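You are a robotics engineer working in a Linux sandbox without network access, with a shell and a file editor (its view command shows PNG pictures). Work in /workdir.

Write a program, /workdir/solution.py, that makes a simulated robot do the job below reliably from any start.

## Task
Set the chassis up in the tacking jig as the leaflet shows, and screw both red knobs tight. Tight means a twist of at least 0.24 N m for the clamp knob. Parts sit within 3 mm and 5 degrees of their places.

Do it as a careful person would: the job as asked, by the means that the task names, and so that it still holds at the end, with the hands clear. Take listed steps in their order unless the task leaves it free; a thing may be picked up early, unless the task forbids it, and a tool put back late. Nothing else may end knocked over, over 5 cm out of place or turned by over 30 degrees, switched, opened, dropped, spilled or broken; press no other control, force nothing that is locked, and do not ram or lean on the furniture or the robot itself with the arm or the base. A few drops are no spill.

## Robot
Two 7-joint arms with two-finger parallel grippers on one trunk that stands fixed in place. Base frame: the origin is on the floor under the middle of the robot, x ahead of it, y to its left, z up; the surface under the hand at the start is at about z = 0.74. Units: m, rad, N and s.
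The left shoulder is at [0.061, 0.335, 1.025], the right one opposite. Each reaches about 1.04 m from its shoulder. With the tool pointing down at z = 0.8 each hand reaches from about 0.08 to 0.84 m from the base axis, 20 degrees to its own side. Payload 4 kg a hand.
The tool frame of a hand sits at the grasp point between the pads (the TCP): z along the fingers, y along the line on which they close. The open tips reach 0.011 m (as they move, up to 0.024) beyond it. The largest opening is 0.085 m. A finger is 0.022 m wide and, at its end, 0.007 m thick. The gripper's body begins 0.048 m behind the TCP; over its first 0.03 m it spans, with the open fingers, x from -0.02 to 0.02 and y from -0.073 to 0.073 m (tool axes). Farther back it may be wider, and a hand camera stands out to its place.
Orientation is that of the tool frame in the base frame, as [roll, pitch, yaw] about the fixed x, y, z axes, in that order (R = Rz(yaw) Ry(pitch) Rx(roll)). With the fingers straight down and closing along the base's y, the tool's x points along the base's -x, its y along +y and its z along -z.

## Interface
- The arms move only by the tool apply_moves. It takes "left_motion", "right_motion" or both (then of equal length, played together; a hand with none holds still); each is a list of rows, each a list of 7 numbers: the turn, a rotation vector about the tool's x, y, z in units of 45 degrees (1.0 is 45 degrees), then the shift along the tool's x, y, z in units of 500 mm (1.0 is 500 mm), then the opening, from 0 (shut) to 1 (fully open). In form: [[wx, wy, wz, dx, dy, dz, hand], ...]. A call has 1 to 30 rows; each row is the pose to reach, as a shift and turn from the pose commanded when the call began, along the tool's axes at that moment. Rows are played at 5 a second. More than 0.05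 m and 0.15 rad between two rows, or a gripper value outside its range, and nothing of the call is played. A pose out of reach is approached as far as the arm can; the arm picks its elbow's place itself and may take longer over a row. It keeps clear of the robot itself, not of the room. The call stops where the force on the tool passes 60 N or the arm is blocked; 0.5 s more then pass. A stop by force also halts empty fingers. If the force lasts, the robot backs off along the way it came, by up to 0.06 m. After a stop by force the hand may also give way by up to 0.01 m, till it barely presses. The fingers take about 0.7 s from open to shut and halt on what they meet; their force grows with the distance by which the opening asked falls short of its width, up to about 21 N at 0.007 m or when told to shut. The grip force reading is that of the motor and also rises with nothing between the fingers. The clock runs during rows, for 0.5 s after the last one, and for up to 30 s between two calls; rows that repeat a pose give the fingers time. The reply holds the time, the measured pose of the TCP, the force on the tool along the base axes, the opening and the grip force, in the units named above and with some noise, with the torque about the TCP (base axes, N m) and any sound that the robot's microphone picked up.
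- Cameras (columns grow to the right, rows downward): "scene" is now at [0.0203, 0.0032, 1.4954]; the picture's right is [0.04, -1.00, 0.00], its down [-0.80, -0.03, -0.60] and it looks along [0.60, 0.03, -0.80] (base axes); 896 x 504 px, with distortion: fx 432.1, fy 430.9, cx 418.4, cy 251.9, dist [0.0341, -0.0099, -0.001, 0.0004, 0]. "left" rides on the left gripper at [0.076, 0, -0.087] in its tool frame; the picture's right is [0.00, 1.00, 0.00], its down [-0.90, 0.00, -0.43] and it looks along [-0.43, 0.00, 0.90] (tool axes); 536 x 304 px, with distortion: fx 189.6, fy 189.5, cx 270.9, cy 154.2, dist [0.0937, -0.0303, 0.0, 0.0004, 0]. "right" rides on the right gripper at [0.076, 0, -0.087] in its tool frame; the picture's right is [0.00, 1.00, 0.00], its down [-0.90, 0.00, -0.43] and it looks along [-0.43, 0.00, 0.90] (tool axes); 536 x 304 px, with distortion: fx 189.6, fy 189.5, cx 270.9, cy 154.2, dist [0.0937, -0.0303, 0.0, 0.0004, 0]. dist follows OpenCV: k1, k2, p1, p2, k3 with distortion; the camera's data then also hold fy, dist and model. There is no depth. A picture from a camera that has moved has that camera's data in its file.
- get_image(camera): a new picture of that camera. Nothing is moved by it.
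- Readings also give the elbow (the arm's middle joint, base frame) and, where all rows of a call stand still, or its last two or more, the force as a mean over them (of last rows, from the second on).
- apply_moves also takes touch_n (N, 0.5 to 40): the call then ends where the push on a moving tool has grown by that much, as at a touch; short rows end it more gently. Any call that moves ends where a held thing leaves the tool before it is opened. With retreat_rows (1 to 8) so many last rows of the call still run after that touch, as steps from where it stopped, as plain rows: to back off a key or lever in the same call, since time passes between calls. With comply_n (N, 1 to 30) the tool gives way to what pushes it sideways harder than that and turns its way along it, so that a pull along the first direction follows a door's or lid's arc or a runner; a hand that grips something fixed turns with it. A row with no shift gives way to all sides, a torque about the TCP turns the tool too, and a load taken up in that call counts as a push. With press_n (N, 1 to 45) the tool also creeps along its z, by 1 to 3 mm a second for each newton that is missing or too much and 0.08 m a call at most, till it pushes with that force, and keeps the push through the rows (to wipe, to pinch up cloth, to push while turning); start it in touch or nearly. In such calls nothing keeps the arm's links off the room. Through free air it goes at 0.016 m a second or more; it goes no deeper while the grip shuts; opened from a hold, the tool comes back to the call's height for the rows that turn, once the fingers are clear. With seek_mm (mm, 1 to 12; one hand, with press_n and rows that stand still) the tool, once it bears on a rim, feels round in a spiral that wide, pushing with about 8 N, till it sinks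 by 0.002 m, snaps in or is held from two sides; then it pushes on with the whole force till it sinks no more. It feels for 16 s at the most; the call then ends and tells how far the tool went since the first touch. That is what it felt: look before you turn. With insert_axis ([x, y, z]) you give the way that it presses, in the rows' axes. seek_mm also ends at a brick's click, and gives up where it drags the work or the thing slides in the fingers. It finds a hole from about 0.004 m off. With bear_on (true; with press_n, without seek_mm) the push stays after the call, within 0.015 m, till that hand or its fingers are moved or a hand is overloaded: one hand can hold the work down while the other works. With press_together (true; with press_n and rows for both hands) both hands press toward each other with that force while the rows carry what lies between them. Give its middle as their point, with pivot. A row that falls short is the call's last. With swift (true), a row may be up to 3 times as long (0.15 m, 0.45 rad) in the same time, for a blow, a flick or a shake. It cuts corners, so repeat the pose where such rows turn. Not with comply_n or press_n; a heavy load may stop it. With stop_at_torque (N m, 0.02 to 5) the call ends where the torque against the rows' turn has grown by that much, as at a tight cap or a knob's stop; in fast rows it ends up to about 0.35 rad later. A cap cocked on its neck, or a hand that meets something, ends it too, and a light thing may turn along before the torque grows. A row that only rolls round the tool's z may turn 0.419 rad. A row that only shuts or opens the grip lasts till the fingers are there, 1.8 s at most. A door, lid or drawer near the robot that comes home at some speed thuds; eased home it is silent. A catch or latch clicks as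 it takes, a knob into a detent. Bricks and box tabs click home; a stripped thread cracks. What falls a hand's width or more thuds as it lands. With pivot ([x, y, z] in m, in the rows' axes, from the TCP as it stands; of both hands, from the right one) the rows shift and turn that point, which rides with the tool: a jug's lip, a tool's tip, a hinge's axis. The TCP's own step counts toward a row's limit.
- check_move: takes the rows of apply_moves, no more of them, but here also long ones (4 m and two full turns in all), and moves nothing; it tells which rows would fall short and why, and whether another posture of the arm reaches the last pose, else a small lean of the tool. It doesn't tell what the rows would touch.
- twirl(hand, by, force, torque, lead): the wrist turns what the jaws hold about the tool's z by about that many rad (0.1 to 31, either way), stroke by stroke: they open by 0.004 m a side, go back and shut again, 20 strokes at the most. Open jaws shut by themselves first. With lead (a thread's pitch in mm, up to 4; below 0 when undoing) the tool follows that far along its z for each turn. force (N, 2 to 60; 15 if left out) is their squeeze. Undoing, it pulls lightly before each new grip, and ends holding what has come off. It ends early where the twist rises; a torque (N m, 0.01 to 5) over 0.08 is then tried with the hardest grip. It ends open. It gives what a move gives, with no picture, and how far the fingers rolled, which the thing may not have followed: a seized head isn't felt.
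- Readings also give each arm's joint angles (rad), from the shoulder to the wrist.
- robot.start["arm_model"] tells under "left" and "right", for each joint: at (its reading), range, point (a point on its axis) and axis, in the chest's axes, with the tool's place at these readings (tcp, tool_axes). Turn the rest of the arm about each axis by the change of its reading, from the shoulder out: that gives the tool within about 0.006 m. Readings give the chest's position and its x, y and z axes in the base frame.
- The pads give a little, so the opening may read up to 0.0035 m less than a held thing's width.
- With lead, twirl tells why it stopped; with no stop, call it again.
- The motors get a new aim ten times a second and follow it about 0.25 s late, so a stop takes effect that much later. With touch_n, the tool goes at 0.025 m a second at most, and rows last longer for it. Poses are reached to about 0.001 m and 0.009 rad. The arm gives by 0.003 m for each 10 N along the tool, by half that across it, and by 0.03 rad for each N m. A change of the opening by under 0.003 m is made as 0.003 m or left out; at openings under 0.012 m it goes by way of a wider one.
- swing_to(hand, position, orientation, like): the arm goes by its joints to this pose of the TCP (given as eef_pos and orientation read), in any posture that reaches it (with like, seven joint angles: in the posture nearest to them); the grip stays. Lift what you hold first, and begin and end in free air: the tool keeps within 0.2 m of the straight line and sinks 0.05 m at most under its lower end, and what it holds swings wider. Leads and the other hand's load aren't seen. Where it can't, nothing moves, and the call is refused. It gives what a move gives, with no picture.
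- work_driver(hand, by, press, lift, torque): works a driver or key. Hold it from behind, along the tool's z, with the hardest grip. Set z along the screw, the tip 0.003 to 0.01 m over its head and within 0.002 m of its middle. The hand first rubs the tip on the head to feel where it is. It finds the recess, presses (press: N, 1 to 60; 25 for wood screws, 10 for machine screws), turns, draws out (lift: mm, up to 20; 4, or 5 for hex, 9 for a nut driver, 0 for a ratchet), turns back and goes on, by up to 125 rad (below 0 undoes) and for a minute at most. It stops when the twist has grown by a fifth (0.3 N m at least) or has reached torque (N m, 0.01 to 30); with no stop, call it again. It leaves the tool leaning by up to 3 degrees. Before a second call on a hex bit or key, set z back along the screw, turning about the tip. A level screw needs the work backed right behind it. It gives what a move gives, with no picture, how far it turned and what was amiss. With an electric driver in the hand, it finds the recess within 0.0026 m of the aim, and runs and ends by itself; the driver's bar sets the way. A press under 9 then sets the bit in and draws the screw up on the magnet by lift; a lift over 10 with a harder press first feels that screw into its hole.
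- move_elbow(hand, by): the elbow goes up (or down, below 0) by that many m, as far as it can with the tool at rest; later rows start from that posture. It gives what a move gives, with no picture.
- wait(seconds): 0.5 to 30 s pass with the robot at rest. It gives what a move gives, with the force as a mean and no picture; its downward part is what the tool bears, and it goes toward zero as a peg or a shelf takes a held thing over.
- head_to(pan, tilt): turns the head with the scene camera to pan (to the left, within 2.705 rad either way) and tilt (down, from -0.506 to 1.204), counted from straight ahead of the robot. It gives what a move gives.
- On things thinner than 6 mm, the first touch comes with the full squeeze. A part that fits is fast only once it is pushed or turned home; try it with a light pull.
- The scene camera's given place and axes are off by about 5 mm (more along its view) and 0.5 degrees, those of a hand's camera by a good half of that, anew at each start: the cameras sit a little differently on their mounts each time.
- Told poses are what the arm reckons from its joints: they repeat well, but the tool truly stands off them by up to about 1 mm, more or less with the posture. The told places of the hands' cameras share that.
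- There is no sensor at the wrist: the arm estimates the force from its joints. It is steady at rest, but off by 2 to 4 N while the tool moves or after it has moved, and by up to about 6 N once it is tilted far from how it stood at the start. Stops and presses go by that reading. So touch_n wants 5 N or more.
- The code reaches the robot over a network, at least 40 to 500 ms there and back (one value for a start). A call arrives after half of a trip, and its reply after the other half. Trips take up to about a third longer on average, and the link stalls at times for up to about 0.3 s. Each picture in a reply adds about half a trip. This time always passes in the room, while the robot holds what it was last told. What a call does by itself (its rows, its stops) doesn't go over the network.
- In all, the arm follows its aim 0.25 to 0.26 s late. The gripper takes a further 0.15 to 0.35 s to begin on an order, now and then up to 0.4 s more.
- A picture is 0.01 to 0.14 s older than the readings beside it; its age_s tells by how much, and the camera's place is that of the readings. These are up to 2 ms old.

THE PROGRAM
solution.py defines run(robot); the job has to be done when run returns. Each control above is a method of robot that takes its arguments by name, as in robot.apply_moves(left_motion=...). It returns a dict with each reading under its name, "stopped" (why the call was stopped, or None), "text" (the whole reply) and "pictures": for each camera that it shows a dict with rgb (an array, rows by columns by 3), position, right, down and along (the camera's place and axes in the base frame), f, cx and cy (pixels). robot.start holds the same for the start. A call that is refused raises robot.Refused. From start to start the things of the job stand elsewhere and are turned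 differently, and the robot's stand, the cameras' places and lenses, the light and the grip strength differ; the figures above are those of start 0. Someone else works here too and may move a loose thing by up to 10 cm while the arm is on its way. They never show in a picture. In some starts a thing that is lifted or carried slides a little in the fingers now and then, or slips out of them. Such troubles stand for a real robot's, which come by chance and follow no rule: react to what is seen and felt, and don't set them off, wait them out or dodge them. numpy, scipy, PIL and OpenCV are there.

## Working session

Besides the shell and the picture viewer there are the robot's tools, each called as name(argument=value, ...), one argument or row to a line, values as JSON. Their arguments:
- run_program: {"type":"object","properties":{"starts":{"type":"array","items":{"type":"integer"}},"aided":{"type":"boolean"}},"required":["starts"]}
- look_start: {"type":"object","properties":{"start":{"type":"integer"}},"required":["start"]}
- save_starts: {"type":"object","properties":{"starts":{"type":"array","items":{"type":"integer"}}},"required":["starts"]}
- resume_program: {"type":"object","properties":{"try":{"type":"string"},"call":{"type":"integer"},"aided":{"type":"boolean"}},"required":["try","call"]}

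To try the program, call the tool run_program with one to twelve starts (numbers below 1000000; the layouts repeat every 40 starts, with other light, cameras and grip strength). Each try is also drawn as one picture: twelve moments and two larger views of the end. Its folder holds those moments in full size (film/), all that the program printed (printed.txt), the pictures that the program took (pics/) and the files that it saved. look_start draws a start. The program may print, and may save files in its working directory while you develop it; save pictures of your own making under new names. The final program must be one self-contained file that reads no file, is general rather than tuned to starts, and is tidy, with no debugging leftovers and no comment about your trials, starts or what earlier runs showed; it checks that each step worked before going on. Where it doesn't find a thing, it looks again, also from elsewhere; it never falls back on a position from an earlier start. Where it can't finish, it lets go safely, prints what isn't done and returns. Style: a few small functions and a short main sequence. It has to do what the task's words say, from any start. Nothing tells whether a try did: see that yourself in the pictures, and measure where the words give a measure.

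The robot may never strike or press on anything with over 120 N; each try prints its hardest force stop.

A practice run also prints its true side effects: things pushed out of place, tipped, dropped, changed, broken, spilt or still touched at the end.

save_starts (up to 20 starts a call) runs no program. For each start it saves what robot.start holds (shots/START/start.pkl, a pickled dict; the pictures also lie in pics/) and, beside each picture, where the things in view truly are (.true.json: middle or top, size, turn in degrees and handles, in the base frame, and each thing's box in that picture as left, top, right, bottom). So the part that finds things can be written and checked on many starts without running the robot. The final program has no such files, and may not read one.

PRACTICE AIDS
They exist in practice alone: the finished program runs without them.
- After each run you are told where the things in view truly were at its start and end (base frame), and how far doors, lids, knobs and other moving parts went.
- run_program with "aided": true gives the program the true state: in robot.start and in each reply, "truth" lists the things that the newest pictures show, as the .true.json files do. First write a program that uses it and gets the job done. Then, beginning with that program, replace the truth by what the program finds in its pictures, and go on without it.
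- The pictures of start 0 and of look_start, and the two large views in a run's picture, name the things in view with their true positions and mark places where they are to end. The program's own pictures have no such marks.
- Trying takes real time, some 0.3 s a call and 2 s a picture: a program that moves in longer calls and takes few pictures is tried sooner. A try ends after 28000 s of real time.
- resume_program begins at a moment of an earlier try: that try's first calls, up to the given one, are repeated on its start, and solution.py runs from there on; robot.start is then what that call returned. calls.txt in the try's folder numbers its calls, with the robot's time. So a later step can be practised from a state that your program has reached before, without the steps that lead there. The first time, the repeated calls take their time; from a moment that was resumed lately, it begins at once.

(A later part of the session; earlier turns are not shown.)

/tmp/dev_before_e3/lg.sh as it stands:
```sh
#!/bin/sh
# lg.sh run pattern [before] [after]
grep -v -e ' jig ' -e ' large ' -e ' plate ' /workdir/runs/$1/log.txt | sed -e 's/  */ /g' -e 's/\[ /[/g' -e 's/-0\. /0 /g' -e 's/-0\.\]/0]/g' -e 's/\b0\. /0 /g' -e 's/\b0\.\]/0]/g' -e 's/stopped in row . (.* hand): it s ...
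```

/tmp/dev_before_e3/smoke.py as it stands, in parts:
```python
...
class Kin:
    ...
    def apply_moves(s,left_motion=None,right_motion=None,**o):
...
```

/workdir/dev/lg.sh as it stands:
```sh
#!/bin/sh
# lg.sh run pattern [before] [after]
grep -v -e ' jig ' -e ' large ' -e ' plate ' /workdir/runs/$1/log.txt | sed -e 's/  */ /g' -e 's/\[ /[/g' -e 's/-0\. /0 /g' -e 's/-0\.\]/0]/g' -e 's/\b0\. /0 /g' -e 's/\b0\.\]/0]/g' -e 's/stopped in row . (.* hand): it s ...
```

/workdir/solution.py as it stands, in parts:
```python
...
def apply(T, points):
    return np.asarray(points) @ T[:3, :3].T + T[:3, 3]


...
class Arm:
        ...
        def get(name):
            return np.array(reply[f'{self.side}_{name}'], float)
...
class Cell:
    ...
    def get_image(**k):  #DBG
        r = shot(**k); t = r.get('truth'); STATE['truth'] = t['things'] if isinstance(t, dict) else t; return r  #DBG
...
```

```bash
cd /workdir/dev; sed -n 200,570p p8_work.py; cat p9_debug.py x_drop.py
```

```text
        for _ in range(2):
            if short > min(home, 2.5 * MM):
                short = feel_in(arm, aim)
        if short < home:
            return
        rise(arm, entry + 0.01 - short, 0.005)
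    raise Trouble(f'the {kind} did not go into its seat')


def set_down(cell, arm, target):
    travel(cell, arm, arm.drawn_in(shifted(target, Z * 0.025) @ inverse(arm.hold)))
    lower(arm, target, 0.012)


def come_to_rest(kind, T):
    """Where a part ends that is let go at T, just over the table."""
    tilt = min(np.array(RESTS[kind]) * DEG, key=lambda rest: abs(rest - tilt_of(T)))
    return resting(kind, turn(yaw_of(T) * Z) @ turn(tilt * X), Thing(kind, T).middle[:2])


def screw_tight(arm, seat):
    """Turns the knob in the fingers down its stud until the twist has risen to the torque."""
    home = shifted(arm.T, Z * (seat - arm.T @ arm.hold)[2, 3])
    arm.load, arm.opening = None, 0.044
    for _ in range(14):
        stopped = arm.call('twirl', hand=arm.side, by=6, lead=PITCH, torque=TORQUE)
        log('twirl', (arm.T - home)[:3, 3] * 1000, arm.joints[6], arm.gap, stopped, said(arm))  #DBG
        if stopped and 'torque asked' in stopped:
            return
        upright = turn(np.cross(arm.T[:3, 2], home[:3, 2])) @ arm.T[:3, :3]  # the hand drifts from stroke to stroke
        arm.play([pose(home[:3, 3], upright)] * 2)
    raise Trouble('the knob does not get tight')


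def press_on(cell, point, headings, draw=0 * Z):
    """Presses shut fingers on the top of what stands at the point, and may draw it along; gives how much too high it is."""
    heights = height_map(cell.things)
    crowded, rest = widened(heights, 0.005), gripper(0)[1].cloud
    tip = np.stack(np.meshgrid(np.arange(-10, 11) * MM, np.arange(-6, 7) * MM, tip_length(0)), -1).reshape(-1, 3)
    for arm in sorted(cell.arms, key=lambda arm: arm.parked):
        outward = np.cross(unit((point - arm.shoulder) * (1, 1, 0)), Z)
        options = [pose(point, tool_axes(heading, lean * DEG * outward)) @ pose(-tip_length(0) * Z)
                   for lean in range(0, 40, 5) for heading in headings]
        options = np.array([shifted(T, Z * (height_at(heights, apply(T, tip)) - apply(T, tip)[:, 2]).max()) for T in options])
        free = above(crowded, options, rest, 0.008) & above(crowded, pose(draw) @ options, rest, 0.008)
        costs = np.where(free, strain(arm, options, 30 * DEG, 0.02) + 500 * options[:, 2, 3] * draw.any(), np.inf)
        if costs.min() < np.inf:
            T, arm.opening = options[costs.argmin()], 0
            travel(cell, arm, shifted(T, Z * 0.02))
            arm.move(shifted(T, -Z * 0.008), 0.003, touch_n=10)
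            excess = arm.T[2, 3] - T[2, 3]
            if draw.any():
                arm.move(shifted(arm.aim, draw), 0.003, press_n=8)
            rise(arm, T[2, 3] + 0.02 - arm.aim[2, 3])
            return excess
    raise Trouble('a part is out of reach')


def press_home(cell, part):
    """Presses both ends of a bar or plate home and feels whether they are; if not, it counts as loose again."""
    arm_length = 0.035 if part.kind in ('wall', 'divider') else 0.046
    ends = apply(part.T, [(s * arm_length, 0, SHAPES[part.kind].height) for s in (1, -1)])
    for _ in range(2):
        excess = np.array([press_on(cell, end, yaw_of(part.T) + np.array([90, -90]) * DEG) for end in ends])
        log('PRESS', part.kind, excess * 1000, true(part))  #DBG
        if abs(excess).max() < (2 if part.kind == 'bar' else 2.7) * MM:
            return
    part.placed, part.askew = False, True
    part.T = shifted(turned(part.T, np.arctan2(excess[1] - excess[0], 2 * arm_length) * part.T[:3, 1], ends.mean(0)), Z * excess.mean())
    log('UNSEATED', part.kind)  #DBG
    if excess.min() < -3 * MM:
        raise Trouble(f'the {part.kind} is not in its seat', part)


def check_seat(cell, arm, part):
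    """Looks whether a part that has been let go is in its seat; if not, it counts as loose again."""
    kind, seat = part.kind, part.T
    others = [thing for thing in cell.besides(part) if thing.placed or thing.kind == 'jig']
    arm.opening = max(arm.opening, 0.04)
    for axes in (arm.aim[:3, :3], turn(50 * DEG * arm.sign * Z) @ facing_axes(arm, part.middle)):
        views = close_views(cell, arm, part.middle, axes, 0.09)
        firm, share = fit_pose(kind, seat, views, (0.7, 0.7, 0.5, 0.5, 0.5, 0.5), (3, 2, 2), others)
        free, better = fit_pose(kind, seat, views, (3, 3, 3, 4, 4, 4), (6, 4, 3, 2, 2), others)
        log('SEAT', kind, round(share, 2), delta(kind, firm, seat), '|', round(better, 2), delta(kind, free, seat), true(part))  #DBG
        views and keep(views[-1], kind, free, 'seat')  #DBG
        if share > max(0.5, better - 0.2) and np.linalg.norm((firm - seat)[:3, 3]) < 3 * MM:
            return
    part.T, part.placed, part.askew = free, False, True
    log('UNSEATED', kind)  #DBG
    if better < 0.5:
        raise Trouble(f'the {kind} is not in its seat', part)


@contextlib.contextmanager
def carrying(cell, plan):
    """Lifts the load and lets go of it afterwards; after a trouble it first puts it down on the table."""
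    arm, taken = plan.arm, plan.start
    try:
        rise(arm, 0.02, 0.005)
        yield arm.load
    except Trouble:
        if arm.load:
            stand_aside(cell, arm, taken)
        raise
    finally:
        let_go(arm, plan.opening)


def pass_in_front(cell, arm, target):
    """Takes the load round the chassis instead of over it, if the target is on its other side."""
    here, there = (apply(inverse(cell.jig), T[:3, 3]) for T in (arm.aim, target))
    if here[0] * np.sign(there[0]) < 0.08:
        travel(cell, arm, shifted(target, apply(cell.jig, (there[0], -0.12, 0.09)) - target[:3, 3]) @ inverse(arm.hold))


def deliver(cell, plan, target, entry):
    """Takes the load to a target on the table or, with an entry height, to its seat in the jig."""
    arm, aim = plan.arm, plan.place @ inverse(plan.pick) @ plan.start
    with carrying(cell, plan) as part:
        if not entry:
            set_down(cell, arm, aim)
            part.T, part.askew = come_to_rest(part.kind, target), part.kind in PLATES
            return
        if part.kind in ('channel', 'post', 'strap', 'washer', 'knob'):
            pass_in_front(cell, arm, aim)
        insert(cell, arm, aim, entry - release_height(part.kind, entry))
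        if part.kind == 'knob':
            screw_tight(arm, target)
        part.T, part.placed, part.askew = target, True, False
    press_home(cell, part) if part.kind in ('bar',) + PLATES else check_seat(cell, arm, part)


def pick_up(cell, part, plan, target=None, entry=None, other_hand=None):
    """Takes the part as a close look shows it; gives the plan for that, or None if it lies less handily than thought."""
    look_again(cell, part, plan)
    planned, plan = plan.cost, plan_transfer([plan.arm], part, cell.besides(part), target, entry, other_hand)
    if cost_of(plan) < planned + 1.5:
        log('PLAN', part.kind, plan.arm.side, round(plan.cost, 2), 'lean', np.arcsin([plan.pick[2, 0], (plan.pick if target is None else plan.place)[2, 0]]) / DEG, 'head', round(yaw_of(plan.pick) / DEG), (inverse(plan.start) @ plan.pick @ pose(Z * tip_length(plan.width)))[:3, 3] * 1000, 'swing', round(np.linalg.norm(turn_of(plan.start[:3, :3].T @ part.T[:3, :3])) / DEG), 'from', part.middle, 'to', target is not None and target[:3, 3], 'seat' if entry else 'stop', plan.arm.reply['time'])  #DBG
        take(cell, part, plan)
        return plan


def transfer(cell, part, plan, target, entry=None):
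    plan = pick_up(cell, part, plan, target, entry)
    if plan:
        deliver(cell, plan, target, entry)


def hand_over(cell, plate, plan, goal, entry):
    """Pinches a plate that lies flat by its edges, and passes it to the other hand, which takes it to the goal."""
    giver, plan = plan.arm, pick_up(cell, plate, plan, meeting_pose(plan.arm))
    if not plan:
        return
    with carrying(cell, plan), showing(cell, giver, plan.place) as taker:
        check_hold(giver, giver.look())
        plate.T, plate.askew = giver.T @ giver.hold, True
        in_the_way = apply(giver.T, np.vstack([shape.cloud for shape in gripper(round(plan.opening / MM))]))
        onward = plan_transfer([taker], plate, cell.besides(plate), goal, entry, in_the_way)
        onward = onward and pick_up(cell, plate, onward, goal, entry, in_the_way)
        if not onward:
            raise Trouble(f'the {plate.kind} could not be handed over')
    deliver(cell, onward, goal, entry)


def pull_rack(cell):
    """Draws the rack a little closer, by one of its middle plates, if the spine plate stands far beyond reach."""
    if cell.rack_pulled or not cell.every('rack') or not cell.loose('spine'):
        return
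    rack, spine = cell.every('rack')[0], cell.loose('spine')[0]
    arm, T = nearer_arm(cell, spine.middle), pose(spine.middle + 0.03 * Z, tool_axes(0))
    beyond = (arm.drawn_in(T) - T)[:3, 3]
    by = unit(beyond) * min(np.linalg.norm(beyond) - 0.005, 0.038)
    handle = min(cell.loose(*PLATES), key=lambda plate: np.linalg.norm(plate.middle - rack.middle))
    plan = np.linalg.norm(beyond) > 0.02 and plan_transfer([arm], handle, cell.besides(handle))
    plan = plan and pick_up(cell, handle, plan)
    if plan:
        cell.rack_pulled, before = True, arm.T
        arm.move(shifted(arm.aim, by), 0.004, touch_n=20)
        log('pull', by * 1000, (arm.T - before)[:3, 3] * 1000, arm.force)  #DBG
        for thing in [rack] + cell.loose(*PLATES):
            thing.T = shifted(thing.T, (arm.T - before)[:3, 3] * (1, 1, 0))
        let_go(arm, plan.opening)


# ---------------------------------------------------------------- choosing the next move

def free_spots(cell, part):
    """Bare places on the table that both arms reach, the handiest first."""
    bare = height_at(height_map(cell.things), BENCH) < TABLE + MM
    room = cv2.distanceTransform(bare.astype(np.uint8), cv2.DIST_L2, 5) * CELL - SHAPES[part.kind].radius
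    cost = np.linalg.norm(BENCH - (0.46, 0), axis=2) + 4 * np.maximum(0.055 - room, 0) + (BENCH[..., 0] < cell.jig[0, 3] - 0.29) + (room < 0.015)
    for _ in range(3):
        spot = BENCH[np.unravel_index(cost.argmin(), cost.shape)]
        cost[np.linalg.norm(BENCH - spot, axis=2) < 0.08] = np.inf
        yield spot


def stopover_tilts(part):
    """The tilts at which a part may be put down on its way, each with the height from which it is then let fall flat."""
    if part.kind in PLATES:
        return [(90 * DEG, 0.002)] if part.on_side else [((145 if part.on_head else 35) * DEG, 0.002)]
    if part.on_side:
        return [(44 * DEG, 0.008)]
    overturned = part.T[2, 2] < 0.5 and (part.kind == 'knob' or part.T[2, 2] > -0.5)
    return [(0, 0), (90 * DEG, 0)] if part.kind in ROUND and overturned else [(0, 0)]


def onward_cost(cell, part, others, goal, entry):
    """What it takes to bring a part from a stopover to the goal, by way of another one if it does not stand upright."""
    if part.kind in PLATES:
        return 0
    if tilt_of(part.T) > 45 * DEG:
        return 1 + cost_of(plan_transfer(cell.arms, part, others, resting(part.kind, np.eye(3), part.middle[:2])))
    return cost_of(plan_transfer(cell.arms, part, others, goal, entry))


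def find_stopover(cell, part, goal=None, entry=None):
    """A plan that brings the part to a free place from which it can go on to the goal: (cost from there, plan, place)."""
    kind, others = part.kind, cell.besides(part)
    if not plan_transfer(cell.arms, part, others):
        return None
    for spot in free_spots(cell, part):
        options = []
        for tilt, drop in stopover_tilts(part):
            for yaw in headings(kind, tilt, 45):
                stop = resting(kind, turn(yaw * Z) @ turn(tilt * X), spot, TABLE + drop)
                first = plan_transfer(cell.arms, part, others, stop)
                onward = first and onward_cost(cell, Thing(kind, come_to_rest(kind, stop)), others, goal, entry)
                if first and onward < cost_of(None):
                    options.append((first.cost + onward, (onward, first, stop)))
        if options:
            return min(options, key=lambda option: option[0])[1]


def draw_free(cell, part):
    """Draws a part that the fingers can't get round a little way toward open ground, and finds it there."""
    ground, cloud = height_map(cell.besides(part)), part.cloud
    room = cv2.distanceTransform((ground < cloud[:, 2].min() + 3 * MM).astype(np.uint8), cv2.DIST_L2, 5).clip(max=40)

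    def merit(way):
        climb = max((height_at(ground, cloud + way * share) - cloud[:, 2]).max() for share in (0.3, 0.6, 1))
        return height_at(room, cloud + way).mean() - 10 * max(climb / MM - 2, 0) - 100 * way[0]

    way = max((length * turn(yaw * DEG * Z)[0] for yaw in range(0, 360, 15) for length in (0.02, 0.04)), key=merit)
    log('DRAW', part.kind, part.middle * 1000, way * 1000, merit(way))  #DBG
    cell.misses.append(Thing(part.kind, part.T))
    press_on(cell, part.middle, np.arange(0, 360, 30) * DEG, way)
    part.T = shifted(part.T, way)
    raise Trouble(f'the {part.kind} had too little room around it', part)


def put_aside(cell, parts):
    """Moves the first of these parts that a hand can get at to a free place; failing that, it draws the last one free."""
    for part in parts:
        stopover = find_stopover(cell, part)
        if stopover:
            return transfer(cell, part, *stopover[1:])
    draw_free(cell, parts[-1])


def riders(cell, base):
    """The loose parts that lie on this thing."""
    covered = widened(height_map([base]), 0.005)
    return [part for part in cell.loose() if height_at(covered, part.middle) > TABLE + MM and
            part.cloud[:, 2].min() > base.cloud[:, 2].min()]


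def crowding(cell, part):
    """The loose parts that leave the hand too little room to take this one, the nearest first."""
    others = cell.besides(part)
    close = [other for other in near(cell.loose(*MOVABLE), part.middle, 0.12) if other is not part]
    close.sort(key=lambda other: np.linalg.norm(other.middle - part.middle))
    limit = cost_of(plan_transfer(cell.arms, part, others)) - 2
    for groups in ([[other] for other in close], [close]):
        for group in groups:
            if limit > 0 and cost_of(plan_transfer(cell.arms, part, [thing for thing in others if thing not in group])) < limit:
                return group
    return []


def hemmed_in(cell):
    """The loose parts that will be hard to get at once the parts before them are in the jig."""
    fixed, built = [thing for thing in cell.things if thing not in cell.loose()], []
    for kind, goal, _ in open_seats(cell):
        for part in near(cell.loose(kind), cell.jig[:3, 3], 0.22) if kind in MOVABLE else ():
            if cost_of(plan_transfer(cell.arms, part, fixed + built)) > cost_of(plan_transfer(cell.arms, part, fixed)) + 1.5:
                yield part
        built.append(Thing(kind, goal))


def advance(cell, kind, goal, entry):
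    """Does the next thing that brings a part of this kind to the goal."""
    if not cell.loose(kind):
        raise Trouble(f'no {kind} was found')
    part = min(cell.loose(kind), key=lambda part: np.linalg.norm(part.middle - goal[:3, 3]) - part.askew)
    in_the_way = [other for other in riders(cell, cell.things[0]) + riders(cell, part) if other is not part]
    if in_the_way:
        return put_aside(cell, in_the_way)
    if times_missed(part, cell.misses) == 2 and (part.askew or kind in MATERIAL):
        return draw_free(cell, part)
    if kind in PLATES and part.on_side:
        plan = min((plan_transfer([arm], part, cell.besides(part), meeting_pose(arm)) for arm in cell.arms), key=cost_of)
        return hand_over(cell, part, plan, goal, entry) if cost_of(plan) < 4 else put_aside(cell, [part])
    plan = plan_transfer(cell.arms, part, cell.besides(part), goal, entry)
    unhandy = cost_of(plan) + 5 * part.askew if kind not in PLATES else 0 if plan or not part.askew else 99
    stopover = unhandy > 2 and find_stopover(cell, part, goal, entry)
    if stopover and stopover[0] < unhandy - 1:
        plan, goal, entry = *stopover[1:], None
    in_the_way = crowding(cell, part) if cost_of(plan) > 3 else []
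    if in_the_way or not plan:
        return put_aside(cell, in_the_way + [part])
    transfer(cell, part, plan, goal, entry)


def open_seats(cell):
    """The seats that are still empty, in the leaflet's order."""
    jig = np.eye(4) if cell.jig is None else cell.jig
    return [(kind, jig @ seat, entry) for kind, places, entry in STEPS
            for seat in places[sum(thing.placed for thing in cell.every(kind)):]]


def assemble(cell):
    for _ in range(6):
        part = next(hemmed_in(cell), None)
        if part is None:
            break
        put_aside(cell, riders(cell, part) + [part] + crowding(cell, part))
    for kind, goal, entry in open_seats(cell):
        if kind == 'wall':
            pull_rack(cell)
        left = len(open_seats(cell))
        for _ in range(8):
            advance(cell, kind, goal, entry)
            if len(open_seats(cell)) < left:
                break
        else:
            raise Trouble(f'the {kind} did not get to its seat')


def work(cell):
    """Assembles the parts; after a trouble it looks over the bench again, for as long as that gets it further."""
    to_do, lost = [], None
    while not to_do or (to_do[-1] and to_do.count(to_do[-1]) < 8):
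        try:
            if cell.jig is None:
                find_jig(cell)
            if not (lost and find_again(cell, lost)) or to_do.count(to_do[-1]) % 3 == 0:
                survey(cell)
            assemble(cell)
        except Trouble as trouble:
            print(f'Looking again: {trouble}')
            lost = trouble.part
            log('TROUBLE', trouble, cell.arms[0].reply['time'], cell.arms[1].reply['time'])  #DBG
        except Exception:  #DBG
            log('CRASH', traceback.format_exc()); print('CRASH'); break  #DBG
        to_do.append(len(open_seats(cell)))


def run(robot):
    cell = Cell(robot)
    start_log(cell)  #DBG
    for arm in cell.arms:
        with contextlib.suppress(Trouble):
            arm.swing_home()
    work(cell)
    for arm in cell.arms:
        with contextlib.suppress(Trouble):
            park(cell, arm)
    left = [kind for kind, _, _ in open_seats(cell)]
    print(f'Not in place: {", ".join(left)}' if left else 'The chassis is set up and both knobs are tight.')
    end_log(cell)  #DBG


import pickle, time, os, traceback  #DBG
np.set_printoptions(precision=2, suppress=True, linewidth=200)  #DBG
KEPT, LOOKS, STATE = [], [], {'truth': None, 'calls': 0}  #DBG
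def log(*a):  #DBG
    with open('log.txt', 'a') as f: print(f'[{len(LOOKS)}]', *[round(float(x), 4) if isinstance(x, (float, np.floating)) else x for x in a], file=f)  #DBG
def keep(view, kind, T, tag): KEPT.append((getattr(view, 'index', -1), kind, T.copy(), tag))  #DBG
def delta(kind, T, T0, axes=np.eye(3)): return f'{(Thing(kind, T).middle - Thing(kind, T0).middle) @ axes * 1000}{(turn_of(T[:3, :3] @ T0[:3, :3].T) @ axes / DEG).round(1)}'  #DBG
def said(arm): return ' / '.join(l for l in arm.reply['text'].split('\n') if l and not l.startswith(('left_', 'right_', 'time', 'chest', 'head')))[:400]  #DBG
def true(part):  #DBG
    c = [t for t in STATE['truth'] or [] if part.kind in t['name'] and (part.kind != 'pin' or 'locating' in t['name'])]  #DBG
    if not c: return ''  #DBG
    t = min(c, key=lambda t: np.linalg.norm(t['centre'] - part.middle))  #DBG
    return f"TRUE {((t['centre'] - part.middle) * 1000).round(1)} t{t.get('tilt')}"  #DBG
def start_log(cell):  #DBG
    STATE['t0'] = time.time(); plain = Arm.look; shot = cell.robot.get_image  #DBG
    def get_image(**k):  #DBG
        r = shot(**k); t = r.get('truth'); STATE['truth'] = t['things'] if isinstance(t, dict) else t; return r  #DBG
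    cell.robot.get_image = get_image  #DBG
    def look(arm):  #DBG
        v = plain(arm); v.index = len(LOOKS)  #DBG
        LOOKS.append(dict(rgb=v.rgb.astype(np.uint8), told=v.told, focal=v.focal, centre=v.centre, dist=v.dist, mount=arm.mount, tool=v.tool, gap=v.gap, side=arm.side, hold=arm.hold, load=arm.load and arm.load.kind, truth=STATE['truth'], things=[(t.kind, t.T, t.placed) for t in cell.things], reply={k: x for k, x in arm.reply.items() if k.startswith(arm.side) or k == 'time'}))  #DBG
        return v  #DBG
    Arm.look = look  #DBG
def end_log(cell):  #DBG
    pickle.dump((LOOKS, KEPT, cell.jig), open('looks.pkl', 'wb')); log('END', round(time.time() - STATE['t0']), 'cpu', round(time.process_time()))  #DBG
    print('placed', sum(t.placed for t in cell.things), 'jig', cell.jig is not None and cell.jig[:2, 3] * 1000)  #DBG


# practice harness: lets parts go on purpose, to exercise the recovery
EARLY, LATE = ('bar', 'pin', 'channel', 'boss'), ('post', 'strap', 'washer', 'knob')
SCEN = {10: EARLY + PLATES, 15: EARLY + LATE, 18: PLATES + LATE, 25: PLATES + LATE, 26: EARLY + PLATES, 38: LATE, 39: LATE}
SEED = 1
KEYS = {10: (0.4914, 0.2341), 15: (0.4177, 0.1915), 18: (0.448, 0.1046), 24: (0.5075, 0.195), 25: (0.5052, 0.2014), 26: (0.4968, 0.22),
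        38: (0.5234, 0.1464), 39: (0.5252, 0.1408), 0: (0.4267, 0.1716), 22: (0.4182, 0.1919), 2: (0.5147, 0.1753)}
H = dict(count=collections.Counter(), todo=None, scen={})
run0, deliver0, play0, check0 = run, deliver, Arm.play, check_hold


def run(robot):
    key = min(KEYS, key=lambda k: np.linalg.norm(np.subtract(robot.start['left_eef_pos'][:2], KEYS[k])))
    H['scen'] = SCEN.get(key, {}); H['rng'] = np.random.default_rng(key * 100 + SEED); log('SCEN', key, H['scen'])
    run0(robot)


def deliver(cell, plan, target, entry):
    kind = plan.arm.load.kind; H['todo'] = None
    key = (kind, sum(t.placed for t in cell.every(kind)))
    if entry and kind in H['scen'] and not H['count'][key]:
        H['count'][key] += 1; H['todo'] = 'mid%.2f' % H['rng'].uniform(0.03, 0.99); H['goal'] = target[:3, 3]; H['from'] = plan.arm.T[:3, 3].copy()
    deliver0(cell, plan, target, entry)


def drop(arm):
    log('DROP', arm.load.kind, H['todo'], (arm.T @ arm.hold)[:3, 3] * 1000); H['todo'] = None
    load, arm.load = arm.load, None
    arm.grip(max(arm.gap + 0.008, 0.013)); arm.opening = 0; arm.load = load
    play0(arm, [arm.aim] * 2)
    arm.grip(0)


def play(arm, path, **options):
    todo = H['todo'] if arm.load else None
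    if todo and todo.startswith('mid'):
        d = np.array([np.linalg.norm(((P @ arm.hold)[:3, 3] - H['goal'])[:2]) for P in path]) < (1 - float(todo[3:])) * np.linalg.norm((H['from'] - H['goal'])[:2])
        if d.any():
            k = int(np.argmax(d)) + 1
            play0(arm, path[:k]); drop(arm); path = path[k:]
    stopped = play0(arm, path, **options)
    if todo == 'lift':
        drop(arm)
    if todo == 'slide':
        H['todo'] = None; log('FAKE SLIDE')
        T = arm.T @ arm.hold
        arm.hold = inverse(arm.T) @ shifted(turned(T, 8 * DEG * T[:3, 1], arm.T[:3, 3]), 0.003 * Z)
    return stopped


def check_hold(arm, view):
    if H['todo'] == 'high':
        drop(arm)
    check0(arm, view)


Arm.play = play
```

```bash
cd /workdir/dev; W=220 ./lg.sh 020_start18 'PLAN divider' 1 4 | head -70; echo; W=220 ./lg.sh 020_start18 'PLAN wall' 1 4 | head -50
```

```text
[103] again divider 0.96 [-2.7 0.35 0.26] tilt 0 2 TRUE [2.3 -2.3 -0.3] t0
[103] PLAN divider left 0.07 lean [0 0] head 7 [0 0 13.] swing 0 from [0.71 0.22 0.77] to [0.62 -0.03 0.77] seat 937.9
[103] down [0.02 0.29 -0.12] None
[103] gap 0.0022 [-1.4 0.8 -1.2]
[103] DROP divider mid0.17 [686.18 150.99 862.16]
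[103] TROUBLE the divider slipped out of the fingers 954.3 896.7
--
[109] again divider 0.6 [-1.35 0.3 1.61] tilt 3 2 TRUE [-8.2 -2.1 -1.3] t0
[109] PLAN divider left 0.07 lean [0.42 0 ] head 4 [0 0 13.] swing 0 from [0.7 0.15 0.76] to [0.62 -0.03 0.77] seat 1003.6
[109] down [-0.47 0.02 -0.17] None
[109] gap 0.0022 [-0.5 1.1 -2.5]
[110] hold 0.86 [0.02 0.3 0 ][0 0 0.1] 0.0022 TRUE [-8.1 -1. -1. ] t1
[110] channel [0.08 0.85 0.53] 0.1793
--
[113] again divider 0.54 [-3.04 1.5 -2.2 ] tilt 9 2 TRUE [-9.2 -1.7 2.8] t4
[113] PLAN divider left 0.14 lean [-5.15 4. ] head 1 [0 0 16.] swing 0 from [0.62 -0.02 0.79] to [0.62 -0.03 0.77] seat 1067.2
[113] down [-0.65 0.03 -0.09] None
[113] gap 0.0022 [0 -0.2 0.4]
[114] hold 0.73 [0 0.54 0 ][0 0 -0.2] 0.0022 TRUE [-8. -0.1 -16.8] t5
[114] channel [-0.7 0.64 0.53] 0.3757
--
[121] again divider 0.9 [0.33 1.06 0 ] tilt 0 2 TRUE [1.1 -0.6 0 ] t0
[121] PLAN divider left 0.07 lean [0 0] head 7 [0 0 13.] swing 0 from [0.71 0.26 0.77] to [0.62 -0.07 0.77] seat 1183.3
[121] down [0.76 -0.16 -0.11] None
[121] gap 0.0022 [0.3 0.1 -0.6]
[121] DROP divider mid0.14 [689.6 185.28 838.3 ]
[121] TROUBLE the divider slipped out of the fingers 1199.1 1123.8
--
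[131] again divider 0.84 [0.07 -0.12 0.58] tilt 90 2 TRUE [0.5 -1.3 -1.3] t90
[131] PLAN divider left 1.77 lean [-0.05 0 ] head 5 [-41. 1. 19.] swing 0 from [0.66 0.15 0.74] to [0.45 0 0.89] stop 1302.7
[131] down [0.53 -0.13 -3.58] None
[131] gap 0.0 [0.1 -1.5 5.8]
[131] redrive left [-2.8 1.95 -6.55] [0.33 0.91 0.03 1.28 -0.03 0.96 -0.38]
[131] TROUBLE the fingers did not get hold of the divider 1314.2 1123.8
--
[153] again divider 0.84 [0.18 -0.12 -0.24] tilt 90 2 TRUE [0.6 -1. -1. ] t90
[153] PLAN divider left 1.77 lean [-0.58 0 ] head 6 [-41. 1. 19.] swing 0 from [0.66 0.15 0.74] to [0.45 0 0.89] stop 1448.4
[153] down [-0.23 0.12 -3.51] None
[153] gap 0.0 [-0.6 1. 6.7]
[153] redrive left [-2.39 0.39 -6.01] [0.07 0.98 -0.5 1.25 0.47 1.03 -0.73]
[153] TROUBLE the fingers did not get hold of the divider 1459.2 1440.0
--
[163] again divider 0.84 [-0.07 -0.07 -0.56] tilt 90 2 TRUE [0.1 -0.6 -0.7] t90
[163] PLAN divider left 2.48 lean [-0.57 0 ] head 7 [-41. 1. 19.] swing 0 from [0.62 0.15 0.74] to [0.45 0 0.89] stop 1561.1
[163] down [-0.02 0.28 -3.28] None
[163] gap 0.0 [-0.2 -1.6 -0.9]
[163] TROUBLE the fingers did not get hold of the divider 1570.6 1440.0
[167] ASKEW divider 0.89 [625.39 159.31 741.68] [0 1. 0.02] True trace [623.92 149.55 740. ] TRUE [0.6 -1.3 -0.7] t90
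--
[191] again divider 0.83 [0.03 -0.19 0.49] tilt 89 2 TRUE [0.6 -1.1 -1.2] t90
[191] PLAN divider left 1.27 lean [-0.1 0 ] head 2 [-41. 1. 19.] swing 0 from [0.63 0.16 0.74] to [0.45 0 0.89] stop 1726.1
[191] down [-0.02 -0.29 -4.22] None
[191] gap 0.0 [-0.9 -0.3 -1.4]
[191] TROUBLE the fingers did not get hold of the divider 1735.5 1717.9
[195] ASKEW divider 0.87 [626.87 152.88 741.79] [0 1. 0.01] True trace [625.42 159.12 740. ] TRUE [0.1 -0.9 -0.8] t90

[72] again wall 0.89 [-1.06 1.01 0.28] tilt 0 2 TRUE [2.2 -2.1 -0.3] t0
[72] PLAN wall left 3.03 lean [22.5 22.5] head 7 [-8. 0 19.] swing 0 from [0.7 0.3 0.77] to [0.62 0.02 0.77] seat 539.1
[72] down [0.5 0.4 -0.17] None
[72] gap 0.0022 [-1.1 -1.9 -1.1]
[72] DROP wall mid0.65 [640.4 91.76 874.11]
[72] TROUBLE the wall slipped out of the fingers 556.9 531.5
--
[82] again wall 0.89 [-0.31 -0.64 -0.79] tilt 91 2 TRUE [0.9 -1. 0.4] t90
[82] PLAN wall right 2.55 lean [-0.63 0 ] head 0 [41. 1. 19.] swing 0 from [0.61 0.14 0.74] to [0.45 0 0.89] stop 673.0
[82] down [0.06 0.95 -3.2 ] None
[82] gap 0.0374 [-1.4 0.7 5. ]
[83] hold 0.94 [0.85 -0.57 -0.17][1.2 0.6 -0.7] 0.0374 TRUE [1.3 -0.4 0 ] t39
[85] again wall 0.54 [0.47 1.08 2.51] tilt 40 2 TRUE [0.8 -1.4 -2.5] t39
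[85] PLAN wall left 4.14 lean [-17.06 -22.5 ] head -15 [-8. 0 19.] swing 0 from [0.45 0.01 0.91] to [0.62 0.02 0.77] seat 696.7
[85] down [-0.22 -0.75 0.25] None
[85] gap 0.0022 [-1.4 0 1.7]
[86] hold 0.71 [-0.01 0.14 0 ][0 0 0.4] 0.0022 TRUE [0.9 -1.3 -2.7] t0
[86] channel [1.14 0.66 0.64] -0.1753
--
[89] again wall 0.96 [1.25 0.79 0.11] tilt 0 2 TRUE [0.6 -0.6 -0.1] t0
[89] PLAN wall left 3.03 lean [22.5 22.5] head 7 [-8. 0 19.] swing 0 from [0.7 0.33 0.77] to [0.62 -0.12 0.77] seat 759.6
[89] down [-0.03 0.05 -0.69] None
[89] gap 0.0022 [0.1 -0.6 -0.8]
[89] DROP wall mid0.09 [648.69 271.54 848.56]
[89] TROUBLE the wall slipped out of the fingers 776.6 715.8
--
[95] again wall 0.62 [2.67 -0.8 10.34] tilt 21 2 TRUE [-2.3 -0.7 -10.1] t22
[95] PLAN wall left 3.1 lean [-1.42 -22.5 ] head 9 [8. 0 22.] swing 0 from [0.64 0.27 0.78] to [0.62 -0.12 0.77] seat 825.5
[95] down [-0.01 0.1 0.07] None
[95] gap 0.0022 [-1.3 0 -0.3]
[96] hold 0.5 [0 0.59 0 ][0 0 0.2] 0.0022 TRUE [5.9 -2. -8.8] t1
[96] channel [0.57 1.4 0.51] 0.1249
```

```bash
cd /workdir/runs; for r in 018_* 019_* 020_*; do grep -A2 'PLAN' $r/log.txt | awk '/PLAN/{k=$3} / gap /{printf "%s %.1f\n", k, $3*1000}'; done | sort | uniq -c | awk '{printf "%s:%s(%s) ", $2,$3,$1} END{print ""}'
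```

```text
bar:0.0(1) bar:12.0(52) bar:12.1(6) bar:15.8(9) bar:15.9(6) bar:16.0(35) bar:16.4(1) bar:16.5(1) boss:15.2(1) boss:15.5(10) boss:15.6(15) boss:15.7(6) boss:15.8(5) boss:15.9(2) boss:16.0(15) channel:1.9(4) channel:2.0(8) channel:2.1(4) channel:2.2(5) divider:0.0(10) divider:1.9(9) divider:2.0(7) divider:2.1(2) divider:2.2(4) divider:38.1(1) knob:30.8(2) knob:31.2(2) knob:31.3(1) knob:31.5(4) knob:31.6(2) knob:31.9(1) knob:32.0(1) knob:32.1(1) pin:15.5(6) pin:15.6(10) pin:15.7(5) pin:15.8(8) pin:15.9(3) pin:16.0(22) pin:17.2(1) pin:17.3(1) post:17.5(4) post:17.6(8) post:17.7(2) post:17.9(2) post:18.0(4) post:18.1(3) spine:1.9(4) spine:2.0(3) spine:2.1(1) strap:0.0(1) strap:10.0(1) strap:24.7(2) strap:24.8(14) strap:24.9(2) strap:25.1(1) strap:25.2(1) strap:25.3(2) wall:0.0(2) wall:1.9(10) wall:2.0(10) wall:2.1(6) wall:2.2(7) wall:37.4(1) washer:0.0(8) washer:22.0(1) washer:22.3(1) washer:22.4(3) washer:22.7(4) washer:22.8(5) washer:22.9(2) 
```

```bash
cd /workdir/runs/020_start18; grep -n -E ' 13[01][0-9]\.[0-9]' calls.txt | cut -c1-230; head -3 calls.txt; W=200 ../../dev/lg.sh 020_start15 'PLAN (divider|wall).* 19.\] swing .* to \[0.45' 1 3 | head -60
```

```text
504:504 1300.2 s apply_moves
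505:505 1300.3 s get_image
506:506 1302.7 s apply_moves
507:507 1302.8 s get_image
508:508 1306.3 s apply_moves
509:509 1307.5 s apply_moves
510:510 1309.7 s apply_moves
511:511 1311.5 s apply_moves
512:512 1313.3 s apply_moves
513:513 1314.2 s apply_moves
514:514 1318.3 s apply_moves
515:515 1318.4 s get_image
1 6.8 s swing_to
2 13.6 s swing_to
3 15.3 s apply_moves
[190] again divider 0.82 [0.15 -0.05 0.15] tilt 91 2 TRUE [-0.1 2.2 -0.8] t90
[190] PLAN divider left 1.27 lean [0.12 0 ] head -6 [-41. 1. 19.] swing 0 from [0.57 0.24 0.74] to [0.45 0 0.89] stop 1728.6
[190] down [0.43 -0.03 -4.03] None
[190] gap 0.0 [-0.4 -0.5 9.5]
[190] redrive left [-1.73 1.76 -5.95] [-0.12 0.79 -0.49 1.71 0.53 0.78 -0.53]
--
[212] again divider 0.84 [0.18 0.2 -0.46] tilt 91 2 TRUE [-0.4 2.2 -0.4] t90
[212] PLAN divider left 1.27 lean [-0.07 0 ] head -21 [-41. 1. 19.] swing 0 from [0.57 0.25 0.74] to [0.45 0 0.89] stop 1878.2
[212] down [0.04 0.05 -4. ] None
[212] gap 0.0 [0 -4.1 12.2]
[212] redrive left [-0.78 4.1 -6.62] [-0.25 0.84 -0.65 1.7 0.67 0.83 -0.35]
--
[222] again divider 0.85 [0.22 -0.06 -0.73] tilt 90 2 TRUE [-0.2 2. -0.9] t90
[222] PLAN divider left 1.27 lean [-0.3 0 ] head -26 [-41. 1. 19.] swing 0 from [0.54 0.25 0.74] to [0.45 0 0.89] stop 1995.7
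[222] down [0.59 0.08 -4.68] None
[222] gap 0.0 [-0.4 -2.1 11.3]
[222] redrive left [-1.11 1.98 -5.4 ] [-0.25 0.77 -0.59 1.81 0.62 0.75 -0.23]
--
[244] again divider 0.85 [0.13 -0.11 0.09] tilt 91 2 TRUE [-0.3 2. -0.8] t90
[244] PLAN divider left 1.27 lean [0.17 0 ] head -28 [-41. 1. 19.] swing 0 from [0.55 0.25 0.74] to [0.45 0 0.89] stop 2139.1
[244] down [0.92 0.13 -3.98] None
[244] gap 0.0 [0 -0.2 0.9]
[244] TROUBLE the fingers did not get hold of the divider 2149.6 2131.4
--
[250] again divider 0.84 [0 -0.04 0.2 ] tilt 90 2 TRUE [0.1 1.6 -1.1] t90
[250] PLAN divider left 1.28 lean [0.06 0 ] head -38 [-41. 1. 19.] swing 0 from [0.55 0.26 0.74] to [0.45 0 0.89] stop 2199.0
[250] down [0.22 0.43 -4.26] None
[250] gap 0.0 [0.6 -0.3 0 ]
[250] TROUBLE the fingers did not get hold of the divider 2209.1 2131.4
```

```bash
cd /workdir/dev; cp ../solution.py /tmp/sol_keep.py; cat > x_pinch.py <<'EOF'
import numpy as np
np.set_printoptions(precision=2, suppress=True, linewidth=200)
def run(robot):
    S = dict(op=0.049)
    def show(tag, r):
        print(tag, np.array(r['left_eef_pos'])*1000, np.degrees(r['left_orientation']), 'F', np.array(r['left_ft_force']), 'gap', round(r['left_finger_gap']*1000,1), 'grasp', r['left_grasp_force'], r['stopped'])
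    def truth():
        r = robot.get_image(camera='left'); t = r['truth']; t = t['things'] if isinstance(t, dict) else t
        for x in t:
            if 'divider' in x['name'] and x['centre'][2] < 0.76: print('   ', x['name'], np.array(x['centre'])*1000, x.get('tilt'), x.get('turn'), x.get('size'))
    def mv(dz=0, op=None, dx=0, dy=0, n=2, **k):
        if op is not None: S['op'] = op
        r = robot.apply_moves(left_motion=[[0,0,0,dx/500,dy/500,dz/500,S['op']/0.085]]*n, **k); show(f'dz {dz} op {S["op"]}', r); return r
    show('start', robot.start); truth()
    mv(6)
    for k in range(7): mv(1, n=3)
    truth()
    for op in (0.045, 0.041, 0.038, 0.035, 0.032, 0.028, 0.02, 0):
        mv(0, op, n=4); truth()
EOF
cp x_pinch.py ../solution.py
```

```text
(no output)
```

resume_program(
  try="020_start18",
  call=508,
  aided=true,
)

```text
start 18: the program ran to its end; ended at 1331 s after 26 calls; force stops 0; side effects: tack divider is still touched; picture: runs/021_start18/film.png
truly, at the start (base frame, m): chassis channel middle [0.397, 0.1, 0.76], turned -141.0 degrees; spine plate middle [0.792, 0.286, 0.767], turned -83.0 degrees; vented end wall middle [0.702, 0.333, 0.767], turned 7.0 degrees; arched divider middle [0.711, 0.257, 0.767], turned 7.0 degrees; arched divider middle [0.715, 0.22, 0.767], turned 7.0 degrees; vented end wall middle [0.706, 0.295, 0.767], turned 7.0 degrees; copper backing bar middle [0.388, -0.141, 0.746], turned 79.0 degrees; locating pin middle [0.493, -0.456, 0.762], turned -149.0 degrees; weld boss middle [0.483, -0.249, 0.748], turned 78.0 degrees; heel post middle [0.481, -0.136, 0.775], turned -20.0 degrees; clamp strap middle [0.373, -0.341, 0.745], turned 118.0 degrees; thick washer middle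 [0.699, -0.376, 0.768], turned -90.0 degrees; copper backing bar middle [0.757, -0.169, 0.746], turned -16.0 degrees; locating pin middle [0.678, -0.238, 0.767], turned 154.0 degrees; weld boss middle [0.558, -0.296, 0.748], turned -166.0 degrees; heel post middle [0.439, -0.192, 0.775], turned -10.0 degrees
truly, at the end (base frame, m): chassis channel middle [0.621, -0.049, 0.788], turned -90.0 degrees; spine plate middle [0.792, 0.287, 0.767], turned -84.0 degrees; vented end wall middle [0.621, -0.122, 0.789], turned 180.0 degrees; arched divider middle [0.658, 0.162, 0.741], turned 1.0 degrees; arched divider middle [0.621, -0.025, 0.789], turned 0.0 degrees; vented end wall middle [0.621, 0.023, 0.789], turned 180.0 degrees; copper backing bar middle [0.62, -0.123, 0.762], turned 90.0 degrees; weld boss middle [0.597, -0.002, 0.778], turned 90.0 degrees; heel post middle [0.481, -0.136, 0.775], turned -20.0 degrees; clamp strap middle [0.373, -0.341, 0.745], turned 118.0 degrees; thick washer middle [0.699, -0.376, 0.768], turned -90.0 degrees; copper backing bar middle [0.62, 0.022, 0.762], turned -90.0 degrees; weld boss middle [0.645, -0.098, 0.778], turned -151.0 degrees; heel post middle [0.439, -0.192, 0.775], turned -10.0 degrees; clamp strap middle [0.606, -0.24, 0.745], turned 170.0 degrees; thick washer middle [0.699, -0.428, 0.768], turned -90.0 degrees
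 -1.1] gap 44.3 grasp 0.2 None
    arched divider [658. 149. 741.] 90 None [0.108, 0.002, 0.038]
dz 6 op 0.049 [618.  146.1 767.3] [179.97   0.     4.98] F [-0.5 -1.2 -1.3] gap 49.3 grasp 0.1 None
dz 1 op 0.049 [618.  145.8 766.2] [179.97  -0.11   4.98] F [-0.4 -1.1 -1.9] gap 49.3 grasp 0.0 None
dz 1 op 0.049 [617.9 145.8 765.1] [179.97  -0.11   4.98] F [-0.7 -0.1 -2. ] gap 49.3 grasp 0.3 None
dz 1 op 0.049 [617.7 145.5 764.2] [179.97  -0.11   4.98] F [-1.1  0.5 -1.4] gap 49.3 grasp 0.0 None
dz 1 op 0.049 [617.7 146.  763.1] [179.97  -0.11   4.98] F [-1.   0.3 -1.6] gap 49.3 grasp 0.1 None
dz 1 op 0.049 [617.8 146.1 762.1] [179.97  -0.11   4.98] F [-0.5  1.  -1.1] gap 49.3 grasp 0.0 None
dz 1 op 0.049 [618.  146.  761.7] [179.97  -0.11   4.98] F [ 0.6 -0.4 -0.3] gap 49.3 grasp 0.4 None
dz 1 op 0.049 [618.1 146.  761.7] [179.97  -0.11   4.98] F [-0.1 -0.2  1.1] gap 49.3 grasp 0.2 None
    arched divider [658. 149. 741.] 90 None [0.108, 0.002, 0.038]
dz 0 op 0.045 [618.1 146.  762.4] [179.97   0.     5.1 ] F [ 1.  -1.6  2.3] gap 44.6 grasp 0.0 None
    arched divider [658. 149. 741.] 90 None [0.108, 0.002, 0.038]
dz 0 op 0.041 [618.3 145.7 763.1] [179.97  -0.11   5.1 ] F [-0.6 -0.8  3.4] gap 39.2 grasp 1.4 None
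    arched divider [658. 149. 741.] 90 None [0.108, 0.002, 0.038]
dz 0 op 0.038 [618.3 145.7 764.5] [-179.62    0.11    5.1 ] F [ 0.7 -1.1  0.2] gap 38.2 grasp 0.1 stopped in row 4 (left hand): the held thing left the tool; the commanded pose is now the measured one
    arched divider [658. 151. 741.] 90 None [0.108, 0.002, 0.038]
dz 0 op 0.035 [618.2 146.4 765.2] [-179.51    0.11    5.1 ] F [-2.  -0.6  1.3] gap 35.3 grasp 0.2 None
    arched divider [658. 151. 741.] 90 None [0.108, 0.002, 0.038]
dz 0 op 0.032 [618.4 146.3 765.5] [-179.51    0.      5.1 ] F [-0.2 -0.8  1.8] gap 32.8 grasp 1.4 None
    arched divider [658. 152. 741.] 90 None [0.108, 0.002, 0.038]
dz 0 op 0.028 [618.6 148.1 766. ] [-179.51    0.      5.1 ] F [ 0.7 -0.8  0.1] gap 28.1 grasp 0.5 stopped in row 4 (left hand): the held thing left the tool; the commanded pose is now the measured one
    arched divider [658. 158. 741.] 90 None [0.108, 0.002, 0.038]
dz 0 op 0.02 [618.5 147.9 766.5] [-179.51   -0.11    5.1 ] F [-0.6  0.  -1.5] gap 20.2 grasp 0.0 None
    arched divider [658. 159. 741.] 90 None [0.108, 0.002, 0.038]
dz 0 op 0 [618.7 147.9 766.4] [-179.51    0.      5.1 ] F [-0.9  0.3 -0.2] gap 0.0 grasp 20.5 None
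    arched divider [658. 162. 741.] 90 None [0.108, 0.002, 0.038]
```

```bash
cd /workdir/dev; cat > x_pinch.py <<'EOF'
import numpy as np
from scipy.spatial.transform import Rotation as Ro
np.set_printoptions(precision=2, suppress=True, linewidth=200)
def run(robot):
    S = dict(op=0.049, r=robot.start)
    def show(tag, r):
        S['r'] = r
        print(tag, np.array(r['left_eef_pos'])*1000, 'F', np.array(r['left_ft_force']), 'gap', round(r['left_finger_gap']*1000,1), 'g', r['left_grasp_force'], (r['stopped'] or '')[-60:])
    def truth(say=True):
        r = robot.get_image(camera='left'); t = r['truth']; t = t['things'] if isinstance(t, dict) else t
        x = min((x for x in t if 'divider' in x['name']), key=lambda x: -x['centre'][1] if x['centre'][1] < 0.2 else 9)
        if say: print('   ', np.array(x['centre'])*1000, x.get('tilt'), [v for k, v in x.items() if 'turn' in k])
        return x
    def mv(dz=0, op=None, dx=0, dy=0, n=2, say=True, w=(0,0,0), **k):
        if op is not None: S['op'] = op
        r = robot.apply_moves(left_motion=[[*w,dx/500,dy/500,dz/500,S['op']/0.085]]*n, **k)
        show(f'dz {dz:.1f} op {S["op"]}', r) if say else S.update(r=r)
        return r
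    def goto(off):
        x = truth(False); yaw = np.radians([v for k, v in x.items() if 'turn' in k][0]); yaw = (yaw + np.pi/2) % np.pi - np.pi/2
        p = np.array(x['centre']) + off * np.array([np.cos(yaw), np.sin(yaw), 0]) + [0.0005, 0.001, 0]; p[2] = 0.770
        for _ in range(2):
            R = Ro.from_euler('xyz', S['r']['left_orientation']); d = R.inv().apply(p - S['r']['left_eef_pos']) * 1000
            w = (R.inv() * Ro.from_euler('xyz', [np.pi, 0, yaw])).as_rotvec() / (np.pi/4)
            rows = [[*(w*t), *(d*t/500), 0.049/0.085] for t in (0.33, 0.66, 1, 1)]; S['op'] = 0.049
            S['r'] = robot.apply_moves(left_motion=rows)
    print(truth())
    for depth, off in ((6, -0.041), (10, -0.041), (15, -0.041), (6, 0.041), (10, 0.041), (6, 0), (10, 0)):
        print('--- depth', depth, 'off', off)
        goto(off)
        mv(8.3 + depth, n=4)
        r = mv(0, 0, n=5)
        if r['left_finger_gap'] > 0.03:
            mv(-depth - 10, n=4); truth(); mv(9, n=3, say=False)
            mv(0, 0.049, n=4, say=False); mv(-8, say=False)
        else:
            mv(-depth-12, n=3, say=False); mv(0, 0.049, n=4, say=False)
        truth()
EOF
cp x_pinch.py ../solution.py
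```

```text
(no output)
```

resume_program(
  try="020_start18",
  call=508,
  aided=true,
)

```text
start 18: the program crashed; ended at 1307 s after 2 calls; force stops 0; side effects: none; picture: runs/022_start18/film.png
truly, at the start (base frame, m): chassis channel middle [0.397, 0.1, 0.76], turned -141.0 degrees; spine plate middle [0.792, 0.286, 0.767], turned -83.0 degrees; vented end wall middle [0.702, 0.333, 0.767], turned 7.0 degrees; arched divider middle [0.711, 0.257, 0.767], turned 7.0 degrees; arched divider middle [0.715, 0.22, 0.767], turned 7.0 degrees; vented end wall middle [0.706, 0.295, 0.767], turned 7.0 degrees; copper backing bar middle [0.388, -0.141, 0.746], turned 79.0 degrees; locating pin middle [0.493, -0.456, 0.762], turned -149.0 degrees; weld boss middle [0.483, -0.249, 0.748], turned 78.0 degrees; heel post middle [0.481, -0.136, 0.775], turned -20.0 degrees; clamp strap middle [0.373, -0.341, 0.745], turned 118.0 degrees; thick washer middle [0.699, -0.376, 0.768], turned -90.0 degrees; copper backing bar middle [0.757, -0.169, 0.746], turned -16.0 degrees; locating pin middle [0.678, -0.238, 0.767], turned 154.0 degrees; weld boss middle [0.558, -0.296, 0.748], turned -166.0 degrees; heel post middle [0.439, -0.192, 0.775], turned -10.0 degrees
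truly, at the end (base frame, m): chassis channel middle [0.621, -0.049, 0.788], turned -90.0 degrees; spine plate middle [0.792, 0.287, 0.767], turned -84.0 degrees; vented end wall middle [0.621, -0.122, 0.789], turned 180.0 degrees; arched divider middle [0.658, 0.149, 0.741], turned 4.0 degrees; arched divider middle [0.621, -0.025, 0.789], turned 0.0 degrees; vented end wall middle [0.621, 0.023, 0.789], turned 180.0 degrees; copper backing bar middle [0.62, -0.123, 0.762], turned 90.0 degrees; weld boss middle [0.597, -0.002, 0.778], turned 90.0 degrees; heel post middle [0.481, -0.136, 0.775], turned -20.0 degrees; clamp strap middle [0.373, -0.341, 0.745], turned 118.0 degrees; thick washer middle [0.699, -0.376, 0.768], turned -90.0 degrees; copper backing bar middle [0.62, 0.022, 0.762], turned -90.0 degrees; weld boss middle [0.645, -0.098, 0.778], turned -151.0 degrees; heel post middle [0.439, -0.192, 0.775], turned -10.0 degrees; clamp strap middle [0.606, -0.24, 0.745], turned 170.0 degrees; thick washer middle [0.699, -0.428, 0.768], turned -90.0 degrees
    [658. 149. 741.] 90 []
{'name': 'arched divider', 'centre': [0.658, 0.149, 0.741], 'size': [0.108, 0.002, 0.038], 'yaw': 4.0, 'tilt': 90, 'foot_top_z': [0.74, 0.742]}
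--- depth 6 off -0.041
Traceback (most recent call last):
  File "solution.py", line 30, in run
    goto(off)
    ~~~~^^^^^
  File "solution.py", line 20, in goto
    x = truth(False); yaw = np.radians([v for k, v in x.items() if 'turn' in k][0]); yaw = (yaw + np.pi/2) % np.pi - np.pi/2
                                       ~~~~~~~~~~~~~~~~~~~~~~~~~~~~~~~~~~~~~~~~^^^
IndexError: list index out of range
```

```bash
cd /workdir/dev; sed -i "s/\[v for k, v in x.items() if 'turn' in k\]/[x['yaw']]/g" x_pinch.py; cp x_pinch.py ../solution.py
```

```text
(no output)
```

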